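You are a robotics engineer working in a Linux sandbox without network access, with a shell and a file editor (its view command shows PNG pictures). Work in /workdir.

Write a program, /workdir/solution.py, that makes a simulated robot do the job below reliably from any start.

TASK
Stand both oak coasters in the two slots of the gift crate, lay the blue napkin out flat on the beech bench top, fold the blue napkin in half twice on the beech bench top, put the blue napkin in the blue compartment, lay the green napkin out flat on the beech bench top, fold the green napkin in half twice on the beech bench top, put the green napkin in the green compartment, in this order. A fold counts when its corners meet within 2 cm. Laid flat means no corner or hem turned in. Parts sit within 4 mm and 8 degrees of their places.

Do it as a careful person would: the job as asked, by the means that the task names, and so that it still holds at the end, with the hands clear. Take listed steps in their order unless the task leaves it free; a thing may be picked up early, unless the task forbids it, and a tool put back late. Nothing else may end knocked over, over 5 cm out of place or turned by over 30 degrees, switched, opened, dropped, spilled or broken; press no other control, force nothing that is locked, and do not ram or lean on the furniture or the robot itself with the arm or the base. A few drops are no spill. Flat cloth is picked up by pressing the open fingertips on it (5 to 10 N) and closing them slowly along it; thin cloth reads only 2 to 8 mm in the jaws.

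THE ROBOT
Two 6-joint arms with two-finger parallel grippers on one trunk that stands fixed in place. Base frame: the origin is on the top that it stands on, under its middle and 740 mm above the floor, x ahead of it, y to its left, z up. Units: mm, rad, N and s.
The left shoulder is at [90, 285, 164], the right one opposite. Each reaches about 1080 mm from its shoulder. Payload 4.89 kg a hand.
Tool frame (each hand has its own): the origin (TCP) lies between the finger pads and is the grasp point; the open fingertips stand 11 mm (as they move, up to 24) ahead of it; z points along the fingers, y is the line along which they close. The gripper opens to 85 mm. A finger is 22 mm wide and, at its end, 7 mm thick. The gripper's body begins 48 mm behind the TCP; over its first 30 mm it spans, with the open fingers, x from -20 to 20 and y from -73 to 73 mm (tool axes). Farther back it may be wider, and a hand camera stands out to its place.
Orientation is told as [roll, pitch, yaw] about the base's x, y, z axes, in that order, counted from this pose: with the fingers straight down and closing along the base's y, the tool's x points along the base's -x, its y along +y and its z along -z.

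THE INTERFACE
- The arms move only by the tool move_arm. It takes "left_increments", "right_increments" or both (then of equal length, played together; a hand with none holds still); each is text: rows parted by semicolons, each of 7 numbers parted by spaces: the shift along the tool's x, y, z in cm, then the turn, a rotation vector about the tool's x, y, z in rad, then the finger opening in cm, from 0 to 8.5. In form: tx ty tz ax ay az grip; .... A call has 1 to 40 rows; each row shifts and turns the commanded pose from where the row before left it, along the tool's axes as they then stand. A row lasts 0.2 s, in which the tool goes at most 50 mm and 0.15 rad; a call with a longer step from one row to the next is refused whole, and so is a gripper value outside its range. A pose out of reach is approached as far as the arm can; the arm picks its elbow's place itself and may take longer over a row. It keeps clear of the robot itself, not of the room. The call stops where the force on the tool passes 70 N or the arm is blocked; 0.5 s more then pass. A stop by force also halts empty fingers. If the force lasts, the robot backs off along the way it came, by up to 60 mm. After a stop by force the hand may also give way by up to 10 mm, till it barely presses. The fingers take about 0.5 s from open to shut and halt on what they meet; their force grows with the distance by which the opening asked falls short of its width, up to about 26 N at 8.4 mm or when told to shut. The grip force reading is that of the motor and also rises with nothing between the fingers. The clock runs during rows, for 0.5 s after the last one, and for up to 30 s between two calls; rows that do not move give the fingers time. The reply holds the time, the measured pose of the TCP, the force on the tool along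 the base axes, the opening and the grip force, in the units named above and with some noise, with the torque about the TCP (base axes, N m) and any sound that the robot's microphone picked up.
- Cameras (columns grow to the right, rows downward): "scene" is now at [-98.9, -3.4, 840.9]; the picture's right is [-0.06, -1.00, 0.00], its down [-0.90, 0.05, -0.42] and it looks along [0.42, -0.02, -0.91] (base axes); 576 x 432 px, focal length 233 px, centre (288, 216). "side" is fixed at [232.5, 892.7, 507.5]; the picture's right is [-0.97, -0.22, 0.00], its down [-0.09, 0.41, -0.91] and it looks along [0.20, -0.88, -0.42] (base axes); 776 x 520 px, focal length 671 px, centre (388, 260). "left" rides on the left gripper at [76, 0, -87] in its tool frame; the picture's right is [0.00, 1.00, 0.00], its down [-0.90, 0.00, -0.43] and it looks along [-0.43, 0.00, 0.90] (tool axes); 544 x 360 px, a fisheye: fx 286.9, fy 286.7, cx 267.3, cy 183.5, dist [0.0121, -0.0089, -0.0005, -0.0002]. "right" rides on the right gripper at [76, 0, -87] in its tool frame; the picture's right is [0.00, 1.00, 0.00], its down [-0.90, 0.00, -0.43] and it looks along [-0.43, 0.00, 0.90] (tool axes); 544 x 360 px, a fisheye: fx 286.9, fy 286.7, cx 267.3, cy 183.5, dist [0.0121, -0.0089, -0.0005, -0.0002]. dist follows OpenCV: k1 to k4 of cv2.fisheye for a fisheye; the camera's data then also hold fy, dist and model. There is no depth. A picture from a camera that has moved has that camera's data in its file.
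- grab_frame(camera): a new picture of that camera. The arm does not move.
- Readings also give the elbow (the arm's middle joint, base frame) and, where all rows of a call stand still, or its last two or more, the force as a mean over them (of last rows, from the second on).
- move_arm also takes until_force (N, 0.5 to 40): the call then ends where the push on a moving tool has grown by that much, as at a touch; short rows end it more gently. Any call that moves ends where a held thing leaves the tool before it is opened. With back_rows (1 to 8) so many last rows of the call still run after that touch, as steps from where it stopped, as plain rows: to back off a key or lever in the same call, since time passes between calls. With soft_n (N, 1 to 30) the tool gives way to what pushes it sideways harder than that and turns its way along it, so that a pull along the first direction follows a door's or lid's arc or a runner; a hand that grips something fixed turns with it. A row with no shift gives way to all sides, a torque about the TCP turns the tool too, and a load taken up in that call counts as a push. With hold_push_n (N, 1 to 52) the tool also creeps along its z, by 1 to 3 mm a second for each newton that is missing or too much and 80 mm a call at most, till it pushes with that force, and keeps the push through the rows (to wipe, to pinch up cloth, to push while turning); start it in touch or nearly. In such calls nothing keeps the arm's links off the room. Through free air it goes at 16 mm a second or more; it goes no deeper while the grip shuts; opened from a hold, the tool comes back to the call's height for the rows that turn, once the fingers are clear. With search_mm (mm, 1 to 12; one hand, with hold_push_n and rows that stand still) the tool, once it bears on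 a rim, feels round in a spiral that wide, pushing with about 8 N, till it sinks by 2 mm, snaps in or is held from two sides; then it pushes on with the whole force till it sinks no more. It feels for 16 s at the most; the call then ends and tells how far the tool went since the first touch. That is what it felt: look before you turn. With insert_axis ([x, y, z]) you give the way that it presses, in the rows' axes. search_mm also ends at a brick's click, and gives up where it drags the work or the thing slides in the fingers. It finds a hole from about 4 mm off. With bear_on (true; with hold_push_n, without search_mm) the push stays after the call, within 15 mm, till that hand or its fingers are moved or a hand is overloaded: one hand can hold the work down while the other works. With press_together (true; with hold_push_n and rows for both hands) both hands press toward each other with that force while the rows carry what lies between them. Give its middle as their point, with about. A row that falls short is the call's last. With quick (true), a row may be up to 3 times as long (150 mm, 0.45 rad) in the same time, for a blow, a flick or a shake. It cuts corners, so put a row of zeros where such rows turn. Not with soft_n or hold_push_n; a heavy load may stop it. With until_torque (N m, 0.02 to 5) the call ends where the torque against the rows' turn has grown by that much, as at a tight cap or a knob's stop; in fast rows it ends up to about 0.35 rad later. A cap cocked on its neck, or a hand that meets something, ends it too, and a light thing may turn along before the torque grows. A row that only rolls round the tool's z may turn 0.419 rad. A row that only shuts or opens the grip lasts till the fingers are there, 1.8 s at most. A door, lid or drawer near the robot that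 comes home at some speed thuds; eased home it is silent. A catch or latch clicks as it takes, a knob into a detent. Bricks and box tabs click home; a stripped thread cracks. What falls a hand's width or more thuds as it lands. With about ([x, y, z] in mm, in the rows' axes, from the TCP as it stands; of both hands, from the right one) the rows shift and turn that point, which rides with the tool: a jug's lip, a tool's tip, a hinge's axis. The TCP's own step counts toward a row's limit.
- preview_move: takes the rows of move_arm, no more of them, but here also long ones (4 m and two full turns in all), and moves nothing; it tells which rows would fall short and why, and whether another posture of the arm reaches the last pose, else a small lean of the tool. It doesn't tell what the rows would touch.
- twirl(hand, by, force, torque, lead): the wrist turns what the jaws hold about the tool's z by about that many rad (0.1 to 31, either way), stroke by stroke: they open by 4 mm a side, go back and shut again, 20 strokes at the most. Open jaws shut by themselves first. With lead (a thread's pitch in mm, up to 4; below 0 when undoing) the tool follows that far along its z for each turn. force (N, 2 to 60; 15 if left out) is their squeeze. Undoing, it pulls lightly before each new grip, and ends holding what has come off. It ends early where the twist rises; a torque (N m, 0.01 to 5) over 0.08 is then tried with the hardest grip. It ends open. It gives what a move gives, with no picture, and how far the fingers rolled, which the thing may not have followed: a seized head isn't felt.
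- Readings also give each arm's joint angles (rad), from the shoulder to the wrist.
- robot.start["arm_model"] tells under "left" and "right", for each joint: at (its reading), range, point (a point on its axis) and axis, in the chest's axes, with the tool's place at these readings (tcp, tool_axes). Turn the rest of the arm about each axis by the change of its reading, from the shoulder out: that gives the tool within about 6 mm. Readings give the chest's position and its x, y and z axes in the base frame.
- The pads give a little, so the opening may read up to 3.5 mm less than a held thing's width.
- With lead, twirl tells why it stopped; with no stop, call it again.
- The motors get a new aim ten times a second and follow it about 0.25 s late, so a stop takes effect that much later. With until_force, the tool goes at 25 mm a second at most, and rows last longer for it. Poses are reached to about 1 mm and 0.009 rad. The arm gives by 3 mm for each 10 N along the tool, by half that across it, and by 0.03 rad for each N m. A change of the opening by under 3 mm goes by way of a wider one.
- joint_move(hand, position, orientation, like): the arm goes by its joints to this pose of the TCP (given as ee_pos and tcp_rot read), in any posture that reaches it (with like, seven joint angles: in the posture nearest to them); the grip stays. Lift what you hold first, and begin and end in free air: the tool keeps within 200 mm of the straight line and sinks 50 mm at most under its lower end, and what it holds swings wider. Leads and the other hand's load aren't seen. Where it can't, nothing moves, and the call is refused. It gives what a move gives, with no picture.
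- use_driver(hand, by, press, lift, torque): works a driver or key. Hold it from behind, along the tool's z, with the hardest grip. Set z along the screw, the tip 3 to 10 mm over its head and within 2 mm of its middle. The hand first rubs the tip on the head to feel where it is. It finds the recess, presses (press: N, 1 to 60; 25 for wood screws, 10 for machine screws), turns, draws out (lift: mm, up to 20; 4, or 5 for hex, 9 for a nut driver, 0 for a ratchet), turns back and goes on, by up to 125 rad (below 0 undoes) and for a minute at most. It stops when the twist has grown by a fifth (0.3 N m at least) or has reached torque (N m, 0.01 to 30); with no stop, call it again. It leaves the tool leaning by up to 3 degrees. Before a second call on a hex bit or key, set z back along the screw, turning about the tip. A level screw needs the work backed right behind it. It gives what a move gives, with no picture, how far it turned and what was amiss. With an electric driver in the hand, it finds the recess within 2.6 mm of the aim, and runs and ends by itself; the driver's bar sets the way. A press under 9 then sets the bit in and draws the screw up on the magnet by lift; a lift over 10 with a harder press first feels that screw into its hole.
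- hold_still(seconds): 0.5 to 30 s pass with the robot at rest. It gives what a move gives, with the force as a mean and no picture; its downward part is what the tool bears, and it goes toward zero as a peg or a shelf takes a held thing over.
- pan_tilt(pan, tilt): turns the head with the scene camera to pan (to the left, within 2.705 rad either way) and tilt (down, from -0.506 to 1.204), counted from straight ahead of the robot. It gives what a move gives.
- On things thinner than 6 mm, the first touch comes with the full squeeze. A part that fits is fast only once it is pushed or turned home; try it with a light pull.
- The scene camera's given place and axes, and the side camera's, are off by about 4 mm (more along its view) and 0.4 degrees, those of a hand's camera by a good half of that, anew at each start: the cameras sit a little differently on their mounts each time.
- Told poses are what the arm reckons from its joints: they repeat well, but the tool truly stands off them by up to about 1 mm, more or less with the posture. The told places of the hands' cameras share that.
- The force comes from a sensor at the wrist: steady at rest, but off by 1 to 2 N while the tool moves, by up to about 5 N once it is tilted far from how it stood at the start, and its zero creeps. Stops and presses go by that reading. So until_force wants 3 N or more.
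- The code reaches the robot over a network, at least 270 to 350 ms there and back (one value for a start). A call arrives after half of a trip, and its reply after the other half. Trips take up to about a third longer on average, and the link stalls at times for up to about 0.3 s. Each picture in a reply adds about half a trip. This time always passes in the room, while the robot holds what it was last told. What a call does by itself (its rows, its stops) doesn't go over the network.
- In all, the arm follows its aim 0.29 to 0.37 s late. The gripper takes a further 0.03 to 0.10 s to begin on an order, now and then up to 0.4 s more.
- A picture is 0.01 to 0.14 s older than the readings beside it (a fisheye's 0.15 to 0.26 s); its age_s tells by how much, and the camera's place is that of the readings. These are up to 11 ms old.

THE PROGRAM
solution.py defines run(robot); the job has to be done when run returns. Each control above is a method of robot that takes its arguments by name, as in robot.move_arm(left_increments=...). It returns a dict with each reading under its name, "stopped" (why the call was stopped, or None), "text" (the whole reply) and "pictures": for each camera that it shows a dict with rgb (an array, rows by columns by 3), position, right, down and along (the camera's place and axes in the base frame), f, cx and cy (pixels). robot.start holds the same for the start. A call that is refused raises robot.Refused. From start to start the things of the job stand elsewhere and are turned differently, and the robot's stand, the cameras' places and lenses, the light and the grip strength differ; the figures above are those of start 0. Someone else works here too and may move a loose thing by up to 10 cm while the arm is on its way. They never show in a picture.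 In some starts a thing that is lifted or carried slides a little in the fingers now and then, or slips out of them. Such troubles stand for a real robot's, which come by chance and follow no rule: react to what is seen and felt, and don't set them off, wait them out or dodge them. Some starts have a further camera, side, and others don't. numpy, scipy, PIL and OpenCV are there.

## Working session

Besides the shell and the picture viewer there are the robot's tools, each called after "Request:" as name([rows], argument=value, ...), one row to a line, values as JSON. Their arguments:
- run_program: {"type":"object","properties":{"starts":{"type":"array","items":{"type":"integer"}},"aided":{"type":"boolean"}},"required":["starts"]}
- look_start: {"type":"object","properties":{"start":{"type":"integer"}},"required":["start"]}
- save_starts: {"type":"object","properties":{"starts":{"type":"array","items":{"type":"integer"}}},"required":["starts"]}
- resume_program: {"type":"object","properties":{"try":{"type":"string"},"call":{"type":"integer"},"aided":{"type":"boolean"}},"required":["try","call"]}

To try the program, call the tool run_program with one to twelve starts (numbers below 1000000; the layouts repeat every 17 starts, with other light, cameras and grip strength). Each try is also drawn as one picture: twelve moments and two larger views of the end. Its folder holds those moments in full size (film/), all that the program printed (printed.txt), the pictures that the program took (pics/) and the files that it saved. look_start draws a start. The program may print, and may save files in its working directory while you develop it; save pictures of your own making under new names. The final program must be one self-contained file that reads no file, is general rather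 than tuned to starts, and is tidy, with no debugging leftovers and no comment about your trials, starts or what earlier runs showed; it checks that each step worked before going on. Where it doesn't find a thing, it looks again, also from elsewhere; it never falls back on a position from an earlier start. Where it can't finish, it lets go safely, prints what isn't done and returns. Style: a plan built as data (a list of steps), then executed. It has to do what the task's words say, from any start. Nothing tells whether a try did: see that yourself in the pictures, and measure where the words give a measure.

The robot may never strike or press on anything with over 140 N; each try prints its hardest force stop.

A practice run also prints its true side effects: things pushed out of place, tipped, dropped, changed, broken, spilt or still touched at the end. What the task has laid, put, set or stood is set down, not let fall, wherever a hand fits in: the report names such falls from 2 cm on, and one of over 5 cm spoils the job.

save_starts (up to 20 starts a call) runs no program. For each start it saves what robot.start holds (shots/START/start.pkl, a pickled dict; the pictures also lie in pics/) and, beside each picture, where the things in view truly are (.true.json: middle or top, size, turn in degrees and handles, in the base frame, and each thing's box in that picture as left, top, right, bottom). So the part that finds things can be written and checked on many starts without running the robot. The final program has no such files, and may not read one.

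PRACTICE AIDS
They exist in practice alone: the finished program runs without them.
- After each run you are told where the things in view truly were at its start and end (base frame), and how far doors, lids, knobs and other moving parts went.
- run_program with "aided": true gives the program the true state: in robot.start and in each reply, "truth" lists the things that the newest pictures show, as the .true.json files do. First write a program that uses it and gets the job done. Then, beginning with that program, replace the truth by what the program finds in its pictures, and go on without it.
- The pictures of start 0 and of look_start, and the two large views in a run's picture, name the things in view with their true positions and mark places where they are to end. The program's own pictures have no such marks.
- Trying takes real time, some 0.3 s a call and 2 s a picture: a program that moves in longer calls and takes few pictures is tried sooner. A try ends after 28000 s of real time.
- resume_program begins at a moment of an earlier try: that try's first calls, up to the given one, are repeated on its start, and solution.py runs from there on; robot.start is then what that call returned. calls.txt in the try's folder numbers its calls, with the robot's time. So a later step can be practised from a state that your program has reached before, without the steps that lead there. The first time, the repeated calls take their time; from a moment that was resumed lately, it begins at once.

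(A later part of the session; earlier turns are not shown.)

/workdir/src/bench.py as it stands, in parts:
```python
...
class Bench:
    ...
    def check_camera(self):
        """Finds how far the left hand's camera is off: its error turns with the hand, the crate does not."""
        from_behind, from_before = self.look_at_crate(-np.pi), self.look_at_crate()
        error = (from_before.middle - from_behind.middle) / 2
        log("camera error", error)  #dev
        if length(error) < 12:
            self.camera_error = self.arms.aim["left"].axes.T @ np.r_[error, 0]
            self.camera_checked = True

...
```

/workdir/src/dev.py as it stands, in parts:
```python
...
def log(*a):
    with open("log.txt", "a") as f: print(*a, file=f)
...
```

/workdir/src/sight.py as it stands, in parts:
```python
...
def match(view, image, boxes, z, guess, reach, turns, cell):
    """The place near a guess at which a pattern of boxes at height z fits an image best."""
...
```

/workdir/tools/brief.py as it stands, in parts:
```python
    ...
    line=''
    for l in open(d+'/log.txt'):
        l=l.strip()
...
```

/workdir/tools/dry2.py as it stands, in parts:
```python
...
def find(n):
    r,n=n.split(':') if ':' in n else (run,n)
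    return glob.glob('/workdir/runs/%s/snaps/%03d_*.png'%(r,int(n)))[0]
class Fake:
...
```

View /workdir/view/a.png

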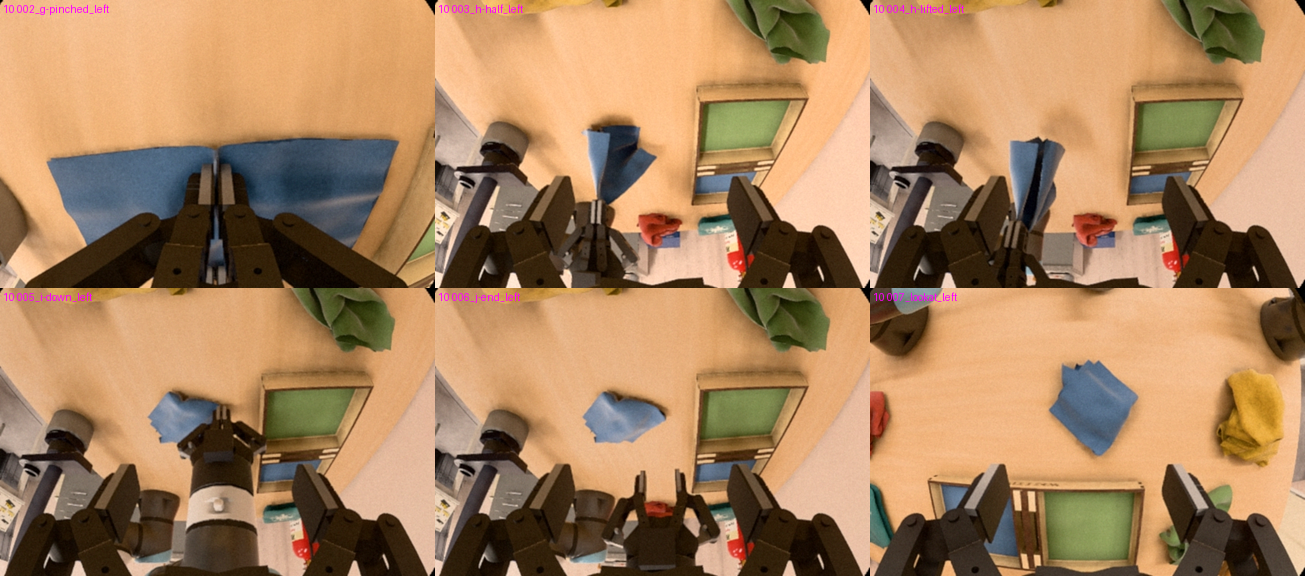

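```bash
cd /workdir; cat > tools/camerr.py <<'EOF'
import sys,glob,re,numpy as np
# camerr.py runglob : outline corners minus true corners, for flat napkins
for d in sorted(glob.glob('/workdir/runs/'+sys.argv[1])):
    out=[]
    for l in open(d+'/log.txt'):
        if l.startswith('camera error'): out.append(l.strip()[13:])
        m=re.match(r'seen area ([\d.]+) quad (.*) sides .*TRUE (.*)',l)
        if m and float(m.group(1))>0.9 and eval(m.group(3)):
            q=np.array(eval(m.group(2)),float); t=np.array(eval(m.group(3))[0][0],float)[:,:2]
            q=q[np.argsort((q[:,0]>q[:,0].mean())*2+(q[:,1]>q[:,1].mean()))]
            e=np.array([p-t[np.linalg.norm(t-p,axis=1).argmin()] for p in q])
            out.append(str(e.astype(int).tolist()).replace(' ','')+' med '+str(np.median(e,0)))
    print(d.split('/')[-1],*out[:1],*out[1:][-1:])
EOF
python3 tools/camerr.py '018_*'
```

```text
018_start0 [-3.3 -1.6] [[11,-4],[-3,0],[47,-33],[-3,4]] med [ 4. -2.]
018_start1 [-0.2  0.4] [[1,4],[3,13],[43,-30],[6,0]] med [4.5 2. ]
018_start10 [-5.3  1.5] [[9,2],[2,0],[-3,2],[-5,2]] med [-0.5  2. ]
018_start11 [ 1.7 -2.1] [[5,-4],[-4,-6],[38,-32],[3,-2]] med [ 4. -5.]
018_start2 [ 1.7 -4. ]
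018_start3 [-0.1  0.7] [[5,-4],[4,4],[-3,-1],[-3,12]] med [0.5 1.5]
018_start4 [-1.  -0.3] [[9,-9],[1,-8],[2,-1],[-3,0]] med [ 1.5 -4.5]
018_start5 [ 0.5 -1.4]
018_start6 [-3.2 -0.7] [[7,-2],[-2,14],[5,-2],[-8,6]] med [1.5 2. ]
018_start7 [ 2.8 -1.1] [[7,-4],[2,-2],[-3,2],[-7,4]] med [-0.5  0. ]
018_start8 [ 3.7 -0.9] [[3,1],[-2,-1],[-2,-6],[-4,-1]] med [-2. -1.]
018_start9 [-2.1  1.1] [[5,1],[7,0],[-1,5],[-3,0]] med [2.  0.5]
```

```bash
cd /workdir && wc -l src/*.py exp/*.py tools/*.py
```

```text
   117 src/bench.py
   114 src/coasters.py
    37 src/dev.py
     9 src/devrun.py
   168 src/geo.py
    38 src/kin.py
   178 src/motion.py
   447 src/napkin.py
    68 src/plan.py
   220 src/sight.py
    30 exp/common.py
   102 exp/e18.py
    30 exp/e19.py
    29 exp/e21.py
    40 exp/e22.py
    40 exp/e26.py
    42 exp/e27.py
    12 exp/e29.py
    44 exp/e38.py
    31 tools/brief.py
    16 tools/build.py
    13 tools/camerr.py
    24 tools/carvetest.py
    14 tools/crop.py
    64 tools/dry.py
    49 tools/dry2.py
    26 tools/hemtest.py
    33 tools/looks.py
    13 tools/mont.py
    34 tools/rigidtest.py
    30 tools/scans.py
    18 tools/scanview.py
    12 tools/summ.py
    21 tools/tops.py
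  2163 total
```

```bash
cd /workdir && cat src/napkin.py
```

```text
from bench import *  #src
# ---------------------------------------------------------------- handling cloth

CLOTH_HOLD = 0.3  # the least opening that tells of cloth in the jaws
TWO_LAYERS = 4.5  # the least opening that tells of a pleat of two layers

# A place to pinch: the point between the fingertips, the way into the cloth, the tool's yaw and how it leans aside.
Grip = namedtuple("Grip", "point inward yaw splay", defaults=[np.zeros(2)])


def fingers_at(grip, shift, height, opening, lean=np.zeros(2)):
    """The pose with the fingertips' middle over a grip's point plus a shift; the hand leans the way of lean."""
    axes = turned(grip.yaw)
    for way in (grip.splay, lean):
        axes = Rotation.from_rotvec(np.cross(UP, np.r_[way, 0])).as_matrix() @ axes
    return Pose(np.r_[grip.point + shift, height] - axes[:, 2] * tip_ahead(opening), axes, opening)


def pressing_rows(poses):
    """Rows that change only the opening take seconds each; a slight shift along the fingers' edge keeps them short."""
    return [pose.but(by=pose.axes[:, 0] * 0.6 * (i % 2)) for i, pose in enumerate(poses)]


def hem_grips(a, b):
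    """Grips for both hands near the ends of the hem from a to b, which has the cloth on its left; the nearer first."""
    along = unit(b - a)
    inward, yaw = left_of(along), nearest_angle(bearing(along), 0, np.pi)
    ends = sorted([a + 20 * along + 32 * inward, b - 20 * along + 32 * inward], key=lambda end: end @ heading(yaw))
    return {hand: Grip(end, inward, yaw) for hand, end in zip(HANDS if yaw < 0 else HANDS[::-1], ends)}


class ClothMoves:
    """The ways in which the hands pick cloth up, carry it and lay it down."""

    def __init__(self, bench):
        self.bench, self.arms = bench, bench.arms

    def grips_now(self, hands, inward):
        aim = self.arms.aim
        return {hand: Grip(aim[hand].fingertips()[:2], inward, aim[hand].yaw(hand)) for hand in hands}

    def pinch(self, grips, opening=40.0, press=7.0, level=0.0, clear=14.0, slide=0.0, lean=0.0):
        """Presses the open fingertips on the cloth and shuts them; with slide 1, the inner one keeps its place."""
        arms = self.arms

        def at(hand, height, gap=opening):
            grip = grips[hand]
            return fingers_at(grip, grip.inward * slide * (opening - gap) / 2, height, gap, -grip.inward * lean)

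        arms.route(*[{hand: at(hand, height) for hand in grips} for height in (125, level + 4 + clear)])
        arms.move({hand: at(hand, level + 4) for hand in grips}, step=5, until_force=8)
        gaps = [opening] * 6 + list(np.linspace(opening, 0, 8)) + [0, 0]
        arms.play({hand: pressing_rows([at(hand, arms.aim[hand].fingertips()[2], gap) for gap in gaps])
                   for hand in grips}, hold_push_n=press)
        say(arms, "pinched", COLOUR[0], grips)  #dev
        arms.holding = {hand: CLOTH_HOLD for hand in grips if arms.opening(hand) > CLOTH_HOLD}
        return min(arms.opening(hand) for hand in grips)

    def unpinch(self, grips, opening=44.0, level=0.0, slide=0.0, drag=0.0):
        """Presses the fingertips on the bench and opens them, which draws the pleat flat; drag pulls the cloth on."""
        arms = self.arms
        arms.holding.clear()
        steps = [(0, 0)] * 4 + [(gap, 0) for gap in np.linspace(0, opening, 9)]
        steps += [(opening, gone) for gone in np.linspace(0, drag, 4)]
        arms.play({hand: pressing_rows([fingers_at(grip, -grip.inward * (slide * gap / 2 + gone), level + 4, gap)
                                        for gap, gone in steps]) for hand, grip in grips.items()}, hold_push_n=4)
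        arms.route(*[{hand: arms.aim[hand].but(z=z) for hand in grips} for z in (50, 130)], step=30)
        say(arms, "unpinched", COLOUR[0], [])  #dev

    def release(self, hands, way):
        """Lets go, and strokes the cloth that stood in the jaws down along way with the trailing finger."""
        grips = self.grips_now(hands, -way)

        def at(gone, height, gap):
            return {hand: fingers_at(grip, way * gone, height, gap) for hand, grip in grips.items()}

        self.arms.holding.clear()
        self.arms.move(at(1, 8, 12), at(2, 8, 24), at(4, 7, 32), at(14, 5, 32), at(35, 4, 32), at(33, 30, 32), step=9)
        self.arms.route(at(10, 110, 50))

    def draw_taut(self, most):
        """Moves the hands apart till the cloth between them pulls."""
        aim = self.arms.aim
        out = unit((aim["left"].pos - aim["right"].pos) * [1, 1, 0])
        self.arms.move({hand: aim[hand].but(by=out * OUTWARD[hand] * most / 2) for hand in HANDS}, step=3, until_force=3)
        say(self.arms, "taut", COLOUR[0])  #dev

    def hang(self, holder):
        """Holds the napkin up in front of the other hand."""
        arms, taker = self.arms, OTHER[holder]
        middle = mid_yaw(holder, hang_pose(holder).pos)
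        high = hang_pose(holder, np.clip(arms.aim[holder].yaw(holder), middle - 2.7, middle + 2.7))
        arms.route({holder: arms.aim[holder].but(z=380)}, {holder: high, taker: halfway(taker)}, {taker: lookout(taker)})

    def scan(self, holder, colour):
        """Turns the hanging napkin before the other hand's camera; gives the points of its body."""
        arms, taker = self.arms, OTHER[holder]
        first = arms.aim[holder].yaw(holder)
        way = 1.0 if first < mid_yaw(holder, arms.aim[holder].pos) else -1.0
        shots = []
        for k in range(6):
            arms.route({holder: hang_pose(holder, first + way * k * np.pi / 6)})
            view, hold = self.bench.look(taker), arms.measured(holder)
            shots.append((view, silhouette(view, self.bench.backdrops[taker], colour),
                          hold.pos - TIP * UP, hold.yaw(holder)))
        return carve(shots)

    def take_hem(self, holder, body):
        """The other hand takes the hanging napkin by a hem, well above its lowest tip."""
        arms, taker, bite = self.arms, OTHER[holder], 25.0
        low = body[:, 2].min()
        tip = body[body[:, 2] < low + 6]
        tip = tip[np.linalg.norm(tip - tip[tip[:, 2].argmin()], axis=1) < 25].mean(0)[:2]

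        def layer(rise):
            flat = body[np.abs(body[:, 2] - low - rise) < 4.5, :2]
            return flat[np.linalg.norm(flat - tip, axis=1) < 1.2 * rise + 15]

        rise = float(np.clip(-low - 205, 50, 80))
        cut, spine = layer(rise), tip * (1 + rise / low)
        if not len(cut) or not len(layer(40)):
            return False
        look = lookout(taker)
        ahead, axis = heading(look.yaw(taker)), fit_line(layer(40))[1]
        middle, now = mid_yaw(holder, arms.aim[holder].pos), arms.aim[holder].yaw(holder)
        options = []
        for out in (axis, -axis):
            reach = (cut - spine) @ out
            edge = cut[reach > reach.max() - bite].mean(0)
            edge += out * (reach.max() - 4 - (edge - spine) @ out)
            yaw = nearest_angle(bearing(-ahead) - bearing(out), middle)
            cost = abs(yaw - now) * 4 - min(reach.max(), 65) + 1000 * (abs(yaw - middle) > 2.9)
            options.append((cost, yaw, edge - out * bite))
        _, yaw, spot = min(options, key=lambda option: option[0])
        log("take: length %.0f" % -low, "tip", tip, "spot", spot)  #dev
        hold = hang_pose(holder, yaw)
        target = hold.fingertips() + spin(yaw) @ np.r_[spot, low + rise]
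        grip = Pose(target - look.axes[:, 2] * (TIP - 4), look.axes, OPEN)
        ready = grip.but(by=-np.r_[ahead, 0] * ((grip.pos - look.pos)[:2] @ ahead))
        arms.route({holder: hold, taker: ready})
        arms.route({taker: grip}, step=25)
        arms.move({taker: grip.but(grip=0)})
        say(arms, "taken", COLOUR[0])  #dev
        if arms.opening(taker) > CLOTH_HOLD:
            arms.holding[taker] = CLOTH_HOLD
        else:
            arms.route({taker: look})
        return taker in arms.holding

    def spread_and_lay(self, holder):
        """Brings both hands level, draws the napkin taut and drags it on to the bench, toward the robot."""
        arms, taker, way = self.arms, OTHER[holder], heading(np.pi)
        span = length(arms.aim[holder].fingertips() - arms.aim[taker].fingertips()) - 30
        places = {hand: [372, 20 * OUTWARD[holder] + span / 2 * OUTWARD[hand], 320] for hand in HANDS}
        yaws = {taker: -np.pi / 2 * OUTWARD[taker]}
        swung = arms.aim[holder].yaw(holder) + yaws[taker] - lookout(taker).yaw(taker)
        middle = mid_yaw(holder, places[holder])
        yaws[holder] = np.clip(swung, middle - 2.5, middle + 2.5)
        arms.route({hand: Pose(places[hand], turned(yaws[hand]), 0) for hand in HANDS}, step=35, turn=0.12)
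        self.draw_taut(90)
        grips = self.grips_now(HANDS, -way)

        def at(gone, height):
            return {hand: fingers_at(grip, way * gone, height, 0) for hand, grip in grips.items()}

        arms.route(at(0, 225), step=35)
        arms.move(at(12, 200), at(65, 180), at(210, 35), at(235, 8), step=18)
        self.release(HANDS, way)
        return way

    def lay_by_hem(self, grips, turn_over):
        """Lifts the napkin by the hem that is pinched and drags it on to the bench, along the crate."""
        arms = self.arms
        near, far = grips.values()
        middle, half = (near.point + far.point) / 2, length(far.point - near.point) / 2 - 4
        way = np.array([0.0, np.sign(cross(near.inward, heading(near.yaw))) * (-1 if turn_over else 1)])
        goal = np.array([WORK_SPOT[0] - 5, -160 * way[1]])

        def swung(part, z):
            frame = Place(middle + (goal - middle) * part ** np.array([0.6, 2.0]), near.yaw * (1 - part))
            return {hand: Pose([*frame.at([x, 0]), z], turned(frame.yaw), 0) for hand, x in zip(grips, (-half, half))}

        arms.route(swung(0, 250), step=35)
        arms.move(*[swung(part, 265) for part in ramp(max(abs(near.yaw) / 0.13, length(goal - middle) / 25, 7))])
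        self.draw_taut(30)
        taut = self.grips_now(HANDS, -way)

        def at(gone, height):
            return {hand: fingers_at(grip, way * gone, height, 0) for hand, grip in taut.items()}

        arms.move(at(0, 220), at(12, 200), at(65, 180), at(250, 40), at(268, 30), at(258, 4), step=16)
        say(arms, "down", COLOUR[0])  #dev
        self.unpinch(self.grips_now(HANDS, -way), slide=1.0, drag=14.0)
        return way

    def drape(self, grips, way, path, level, lean):
        """Lays what hangs from the grips down along a path of (way gone, height, share of the lean); lets go."""
        def at(gone, height, share=1.0, gap=0.0):
            return {hand: fingers_at(grip, way * gone, height, gap, way * lean * share) for hand, grip in grips.items()}

        self.arms.move(*[at(*point) for point in path], at(0, level + 8), step=12)
        say(self.arms, "down", COLOUR[0], grips)  #dev
        self.arms.holding.clear()
        self.arms.move(at(1, level + 10, gap=12), at(3, level + 12, gap=24), at(3 + 40 * lean, level + 40, gap=28), step=8)
        self.arms.route(at(3 + 55 * lean, level + 125, 0, 40))

    def halve(self, grips, end, level, lean):
        """Lifts the line that halves the napkin and lays both halves down together, with that line at end."""
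        way = next(iter(grips.values())).inward
        start = (sum(grip.point for grip in grips.values()) / len(grips) - end) @ way
        ends = {hand: grip._replace(point=grip.point - way * start) for hand, grip in grips.items()}
        self.arms.route(*[{hand: fingers_at(grip, way * gone, height, 0) for hand, grip in ends.items()}
                          for gone, height in ((start, 135), (-150, 140))], step=20)
        say(self.arms, "lifted", COLOUR[0], grips)  #dev
        self.drape(ends, way, [(-140, 118, 0), (-100, 98, 0.33), (-30, 30, 1)], level, lean)

    def set_down(self):
        """Lays whatever cloth is still held on the bench, with one hand."""
        arms = self.arms
        aloft = [hand for hand in arms.holding if arms.aim[hand].pos[2] > 70]
        holder = max(aloft, key=lambda hand: arms.aim[hand].pos[2], default=None)
        arms.holding = {holder: CLOTH_HOLD} if holder else {}
        if holder:
            arms.park([OTHER[holder]])
            way = np.array([0.0, OUTWARD[holder]])
            grip = Grip(np.array([WORK_SPOT[0], 0.0]), -way, 0.0)
            arms.route({holder: arms.aim[holder].but(z=max(arms.aim[holder].pos[2], 380))},
                       {holder: fingers_at(grip, -140 * way, 355, 0)})
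            arms.move(*[{holder: fingers_at(grip, way * y, z, 0)} for y, z in ((-120, 270), (120, 8))], step=20)
            self.release([holder], way)


# ---------------------------------------------------------------- the napkins

class Napkin:
    """One napkin on its way from a heap to its compartment."""

    def __init__(self, moves, colour):
        self.moves, self.bench, self.arms, self.colour = moves, moves.bench, moves.arms, colour
        self.side = "left" if COMPARTMENT_Y[colour] > 0 else "right"
        self.outline = None  # as last seen; None once it may have moved
        self.handled = False
        self.held_side = np.zeros(2)  # the side by which it was last laid down is a fold more often than a hem
        self.hem_lays = 0  # since it was last shaken out
        self.misses = []  # places where a pinch caught nothing

    def look_at(self, spot):
        """The patch of its colour that is nearest to a spot, seen from above that spot."""
        hand = "left" if spot[1] > -130 else "right"
        place = np.minimum(spot + [60, 0], [560, np.inf])
        place = ARM_BASE[hand] + unit(place - ARM_BASE[hand]) * max(length(place - ARM_BASE[hand]), 300)
        self.arms.route({hand: Pose([*place, 275], turned(0, 0.3), OPEN), OTHER[hand]: parked(OTHER[hand])})
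        view = self.bench.look(hand)
        mask = colour_mask(view, self.colour, zoom=2)
        view.blank(mask, self.bench.compartment(self.colour), (COMPARTMENT + 4,) * 2, [RIM_TOP], zoom=2)
        found = [outline for outline in patches(view, mask, self.colour, 3.0)
                 if 60 < outline.middle[0] < 720 and abs(outline.middle[1] - self.bench.crate.middle[1]) < 600
                 and min(length(outline.middle - base) for base in ARM_BASE.values()) > 170]
        return max(found, key=lambda outline: outline.depth(spot), default=None)

    def look_round(self, spot):
        for _ in range(3):
            outline = self.look_at(spot)
            if outline is None or length(outline.middle - spot) < 115:
                break
            spot = outline.middle
        return outline

    def find(self):
        beside = np.array([0, 280 * OUTWARD[self.side]])
        outline = self.look_round(WORK_SPOT if self.handled else self.bench.crate.at(beside))
        if outline is None:
            crate = self.bench.look_at_crate()
            outline = self.bench.contents(self.colour)
            for spot in (crate.at(beside), WORK_SPOT, crate.middle, crate.at(-beside)):
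                outline = outline or self.look_round(spot)
        if outline is None:
            raise Trouble(f"the {self.colour} napkin is not to be seen")
        return outline

    def seen(self):
        if self.outline is None:
            COLOUR[0] = self.colour + " napkin"  #dev
            self.outline = self.find()
            q = self.outline.quad()  #dev
            say(self.arms, "seen area %.2f quad %s sides %s dents %s" % (self.outline.area / SIDE ** 2, q.round().astype(int).tolist(), side_lengths(q).round(), self.outline.dents(q).round()), COLOUR[0], [])  #dev
        return self.outline

    def take_in_hand(self):
        """The outline to work by, which is out of date from then on."""
        outline, self.outline = self.seen(), None
        return outline

    def have_room(self, grips, opening=40.0):
        return all(self.bench.has_room(hand, grip.point, grip.yaw, opening) for hand, grip in grips.items())

    def pinch(self, grips, least=CLOTH_HOLD, **options):
        """Pinches with each hand, or else smooths the pleats out again."""
        if self.moves.pinch(grips, **options) <= least:
            self.misses += [grip.point for grip in grips.values()]
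            self.moves.unpinch(grips, options.get("opening", 40.0), self.arms.aim[next(iter(grips))].fingertips()[2])
            raise Trouble("the pinch did not catch the cloth")
        self.handled, self.misses = True, []

    def missed_near(self, point):
        return sum(length(point - miss) < 20 for miss in self.misses)

    # laying it out

    def best_tip(self, outline):
        """The hand and the grip for the most corner-like tip of the outline, or else for any part of the cloth."""
        places = [(corner.doubt + rank, corner.tip + corner.inward * inset, bearing(corner.inward) + turn)
                  for corner in outline.corners() for rank, inset, turn in VAR["tips"]]
        inside = grid(*[np.arange(low, high, 15.0) for low, high in zip(outline.points.min(0), outline.points.max(0))])
        places += [(30 - outline.depth(point) / 5, point, self.bench.crate.yaw + turn)
                   for point in inside.reshape(-1, 2) if outline.depth(point) > 6 for turn in (0, np.pi / 2)]
        options = []
        for cost, point, across in places:
            for hand in HANDS:
                middle = mid_yaw(hand, point)
                for yaw in nearest_angle(across + np.array([0, np.pi]), middle):
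                    worry = 10 * self.missed_near(point) + abs(yaw - middle) / 20 - OUTWARD[hand] * point[1] / 1000
                    options.append((cost + worry, hand, Grip(point, heading(yaw), yaw)))
        for _, hand, grip in sorted(options, key=lambda option: option[0]):
            if OUTWARD[hand] * grip.point[1] > -160 and self.have_room({hand: grip}):
                log("tip %.1f" % _, hand, grip.point, "yaw %.2f" % grip.yaw)  #dev
                return hand, grip
        raise Trouble(f"there is no room to pinch the {self.colour} napkin")

    def best_hem(self, outline, square):
        """Grips for the stretch of the outline that is most surely a free hem; None if none is sure enough."""
        if square:
            corners = outline.quad()
            hems = [((dent + abs(SIDE - length(b - a)) / 2) / 5, a, b)
                    for dent, (a, b) in zip(outline.dents(corners), sides(corners))]
        else:
            hems = outline.hems()
        options = []
        for doubt, a, b in hems:
            grips = hem_grips(a, b)
            doubt += (3 if square else 12) * max(cross(self.held_side, unit(b - a)) - 0.5, 0)
            doubt += 4 * sum(self.missed_near(grip.point) for grip in grips.values())
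            if doubt < 7.5 and self.have_room(grips):
                options.append((doubt, grips))
        log("hems", [(round(float(d), 1), [g.point.round().tolist() for g in gs.values()]) for d, gs in sorted(options, key=lambda o: o[0])[:2]], "square" * int(square), "lays", self.hem_lays)  #dev
        return min(options, key=lambda option: option[0])[1] if options else None

    def shake_out(self, outline):
        """Hangs the napkin up by a tip, takes a hem with the other hand and lays it down spread between the two."""
        holder, grip = self.best_tip(outline)
        self.arms.route({OTHER[holder]: parked(OTHER[holder])})
        self.pinch({holder: grip}, level=2.0, clear=60.0)
        self.hem_lays = 0
        self.moves.hang(holder)
        for _ in range(3):
            body = self.moves.scan(holder, self.colour)
            if len(body) and self.moves.take_hem(holder, body):
                self.held_side = self.moves.spread_and_lay(holder)
                return
        raise Trouble("the second hand did not catch the hanging napkin")

    def open_up(self):
        """One round of laying out: by a hem if one lies free, else by shaking it out."""
        outline = self.take_in_hand()
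        spans = side_lengths(outline.quad())
        square = outline.area > 0.76 * SIDE ** 2 and spans.min() > SIDE - 65 and spans.max() < SIDE + 20
        grips = self.best_hem(outline, square) if self.hem_lays < (8 if square else 3) else None
        if grips is None:
            return self.shake_out(outline)
        self.pinch(grips)
        self.hem_lays += 1
        self.held_side = self.moves.lay_by_hem(grips, turn_over=square and self.hem_lays % 4 == 0)

    def is_flat(self):
        outline = self.seen()
        corners = outline.quad()
        spans = side_lengths(corners)
        return (spans.min() > SIDE - 9 and spans.max() < SIDE + 12 and outline.dents(corners).max() < 8
                and abs(self.first_fold(corners)["left"].yaw) < 0.3 and self.have_room(self.first_fold(corners)))

    # folding it

    @staticmethod
    def first_fold(corners):
        """Grips on the line that halves the flat napkin from near to far."""
        a, b, c, d = facing(corners, heading(np.pi / 2))
        near, far = (b + c) / 2, (a + d) / 2
        along = unit(far - near)
        way, yaw = -left_of(along), bearing(along)
        return {"left": Grip(near + 22 * along, way, yaw), "right": Grip(far - 22 * along, way, yaw)}

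    @staticmethod
    def second_fold(corners):
        """Grips on the line that halves the halved napkin; the hands lean apart to make room for each other."""
        a, b, c, d = facing(corners, heading(0))
        left, right = (b + c) / 2, (a + d) / 2
        along = unit(left - right)
        way = -left_of(along)
        return {"left": Grip(left - 24 * along, way, bearing(-along), 0.15 * along),
                "right": Grip(right + 22 * along, way, bearing(along), -0.15 * along)}

    def fold_once(self):
        grips = self.first_fold(self.take_in_hand().quad())
        self.pinch(grips)
        self.moves.halve(grips, np.array([WORK_SPOT[0], -55.0]), level=0.0, lean=0.5)

    def fold_again(self):
        grips = self.second_fold(self.take_in_hand().quad())
        self.pinch(grips, TWO_LAYERS, opening=45.0, press=VAR["press2"] + 2 * len(self.misses), level=4.0)
        self.moves.halve(grips, np.array([300.0, 0.0]), level=4.0, lean=0.4)

    def is_folded_to(self, size):
        """Whether the outline is a rectangle of this size along x and y; a layer that is off sticks out of it."""
        outline = self.seen()
        corners = facing(outline.quad(), heading(-np.pi / 2))
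        excess = side_lengths(corners) - np.tile(size, 2)
        return excess.min() > -16 and excess.max() < 10 and outline.dents(corners).max() < 16

    def is_halved(self):
        return self.is_folded_to([SIDE, SIDE / 2 - 2])

    def is_quartered(self):
        return self.is_folded_to([SIDE / 2 - 2, SIDE / 2 - 2])

    # putting it away

    def stow(self):
        """Picks the packet up by its last fold and lays it into its compartment."""
        arms, hand, home = self.arms, self.side, self.bench.compartment(self.colour)
        a, b, c, d = facing(self.take_in_hand().quad(), heading(0))
        inward, way = unit(c + d - a - b), heading(home.yaw)
        end = Grip(home.at([VAR["end"], 0]), -way, home.yaw - OUTWARD[hand] * np.pi / 2)
        grip = Grip((a + b) / 2 + VAR["pin"] * inward, inward, nearest_angle(bearing(left_of(inward)), end.yaw, np.pi))
        arms.route({OTHER[hand]: parked(OTHER[hand])})
        self.pinch({hand: grip}, opening=2 * VAR["pin"] + 34, press=9.0, level=5.0, clear=20.0, slide=1.0, lean=0.08)
        held = arms.aim[hand]
        arms.route(*[{hand: held.but(by=np.r_[inward * back, up])} for back, up in ((25, 70), (80, 165))], step=20)
        arms.route({hand: fingers_at(end, -80 * way, 175, 0)}, step=30)
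        say(arms, "carried", COLOUR[0], [hand])  #dev
        self.moves.drape({hand: end}, way, [(-80, 128, 0), (-92, 112, 0), (-72, 92, 0.3), (-18, 40, 1)], 12.0, 0.2)

    def is_stowed(self):
        """Whether it lies in its compartment, still as small as a napkin that is folded twice."""
        self.bench.look_at_crate()
        self.outline, contents = None, self.bench.contents(self.colour)
        if contents: say(self.arms, "contents area %.0f box %s at %s" % (contents.area, side_lengths(contents.box()).round(), self.bench.compartment(self.colour).local(contents.middle).round()), COLOUR[0], [])  #dev
        return contents is not None and contents.area > 6000 and side_lengths(contents.box()).max() < 175
```

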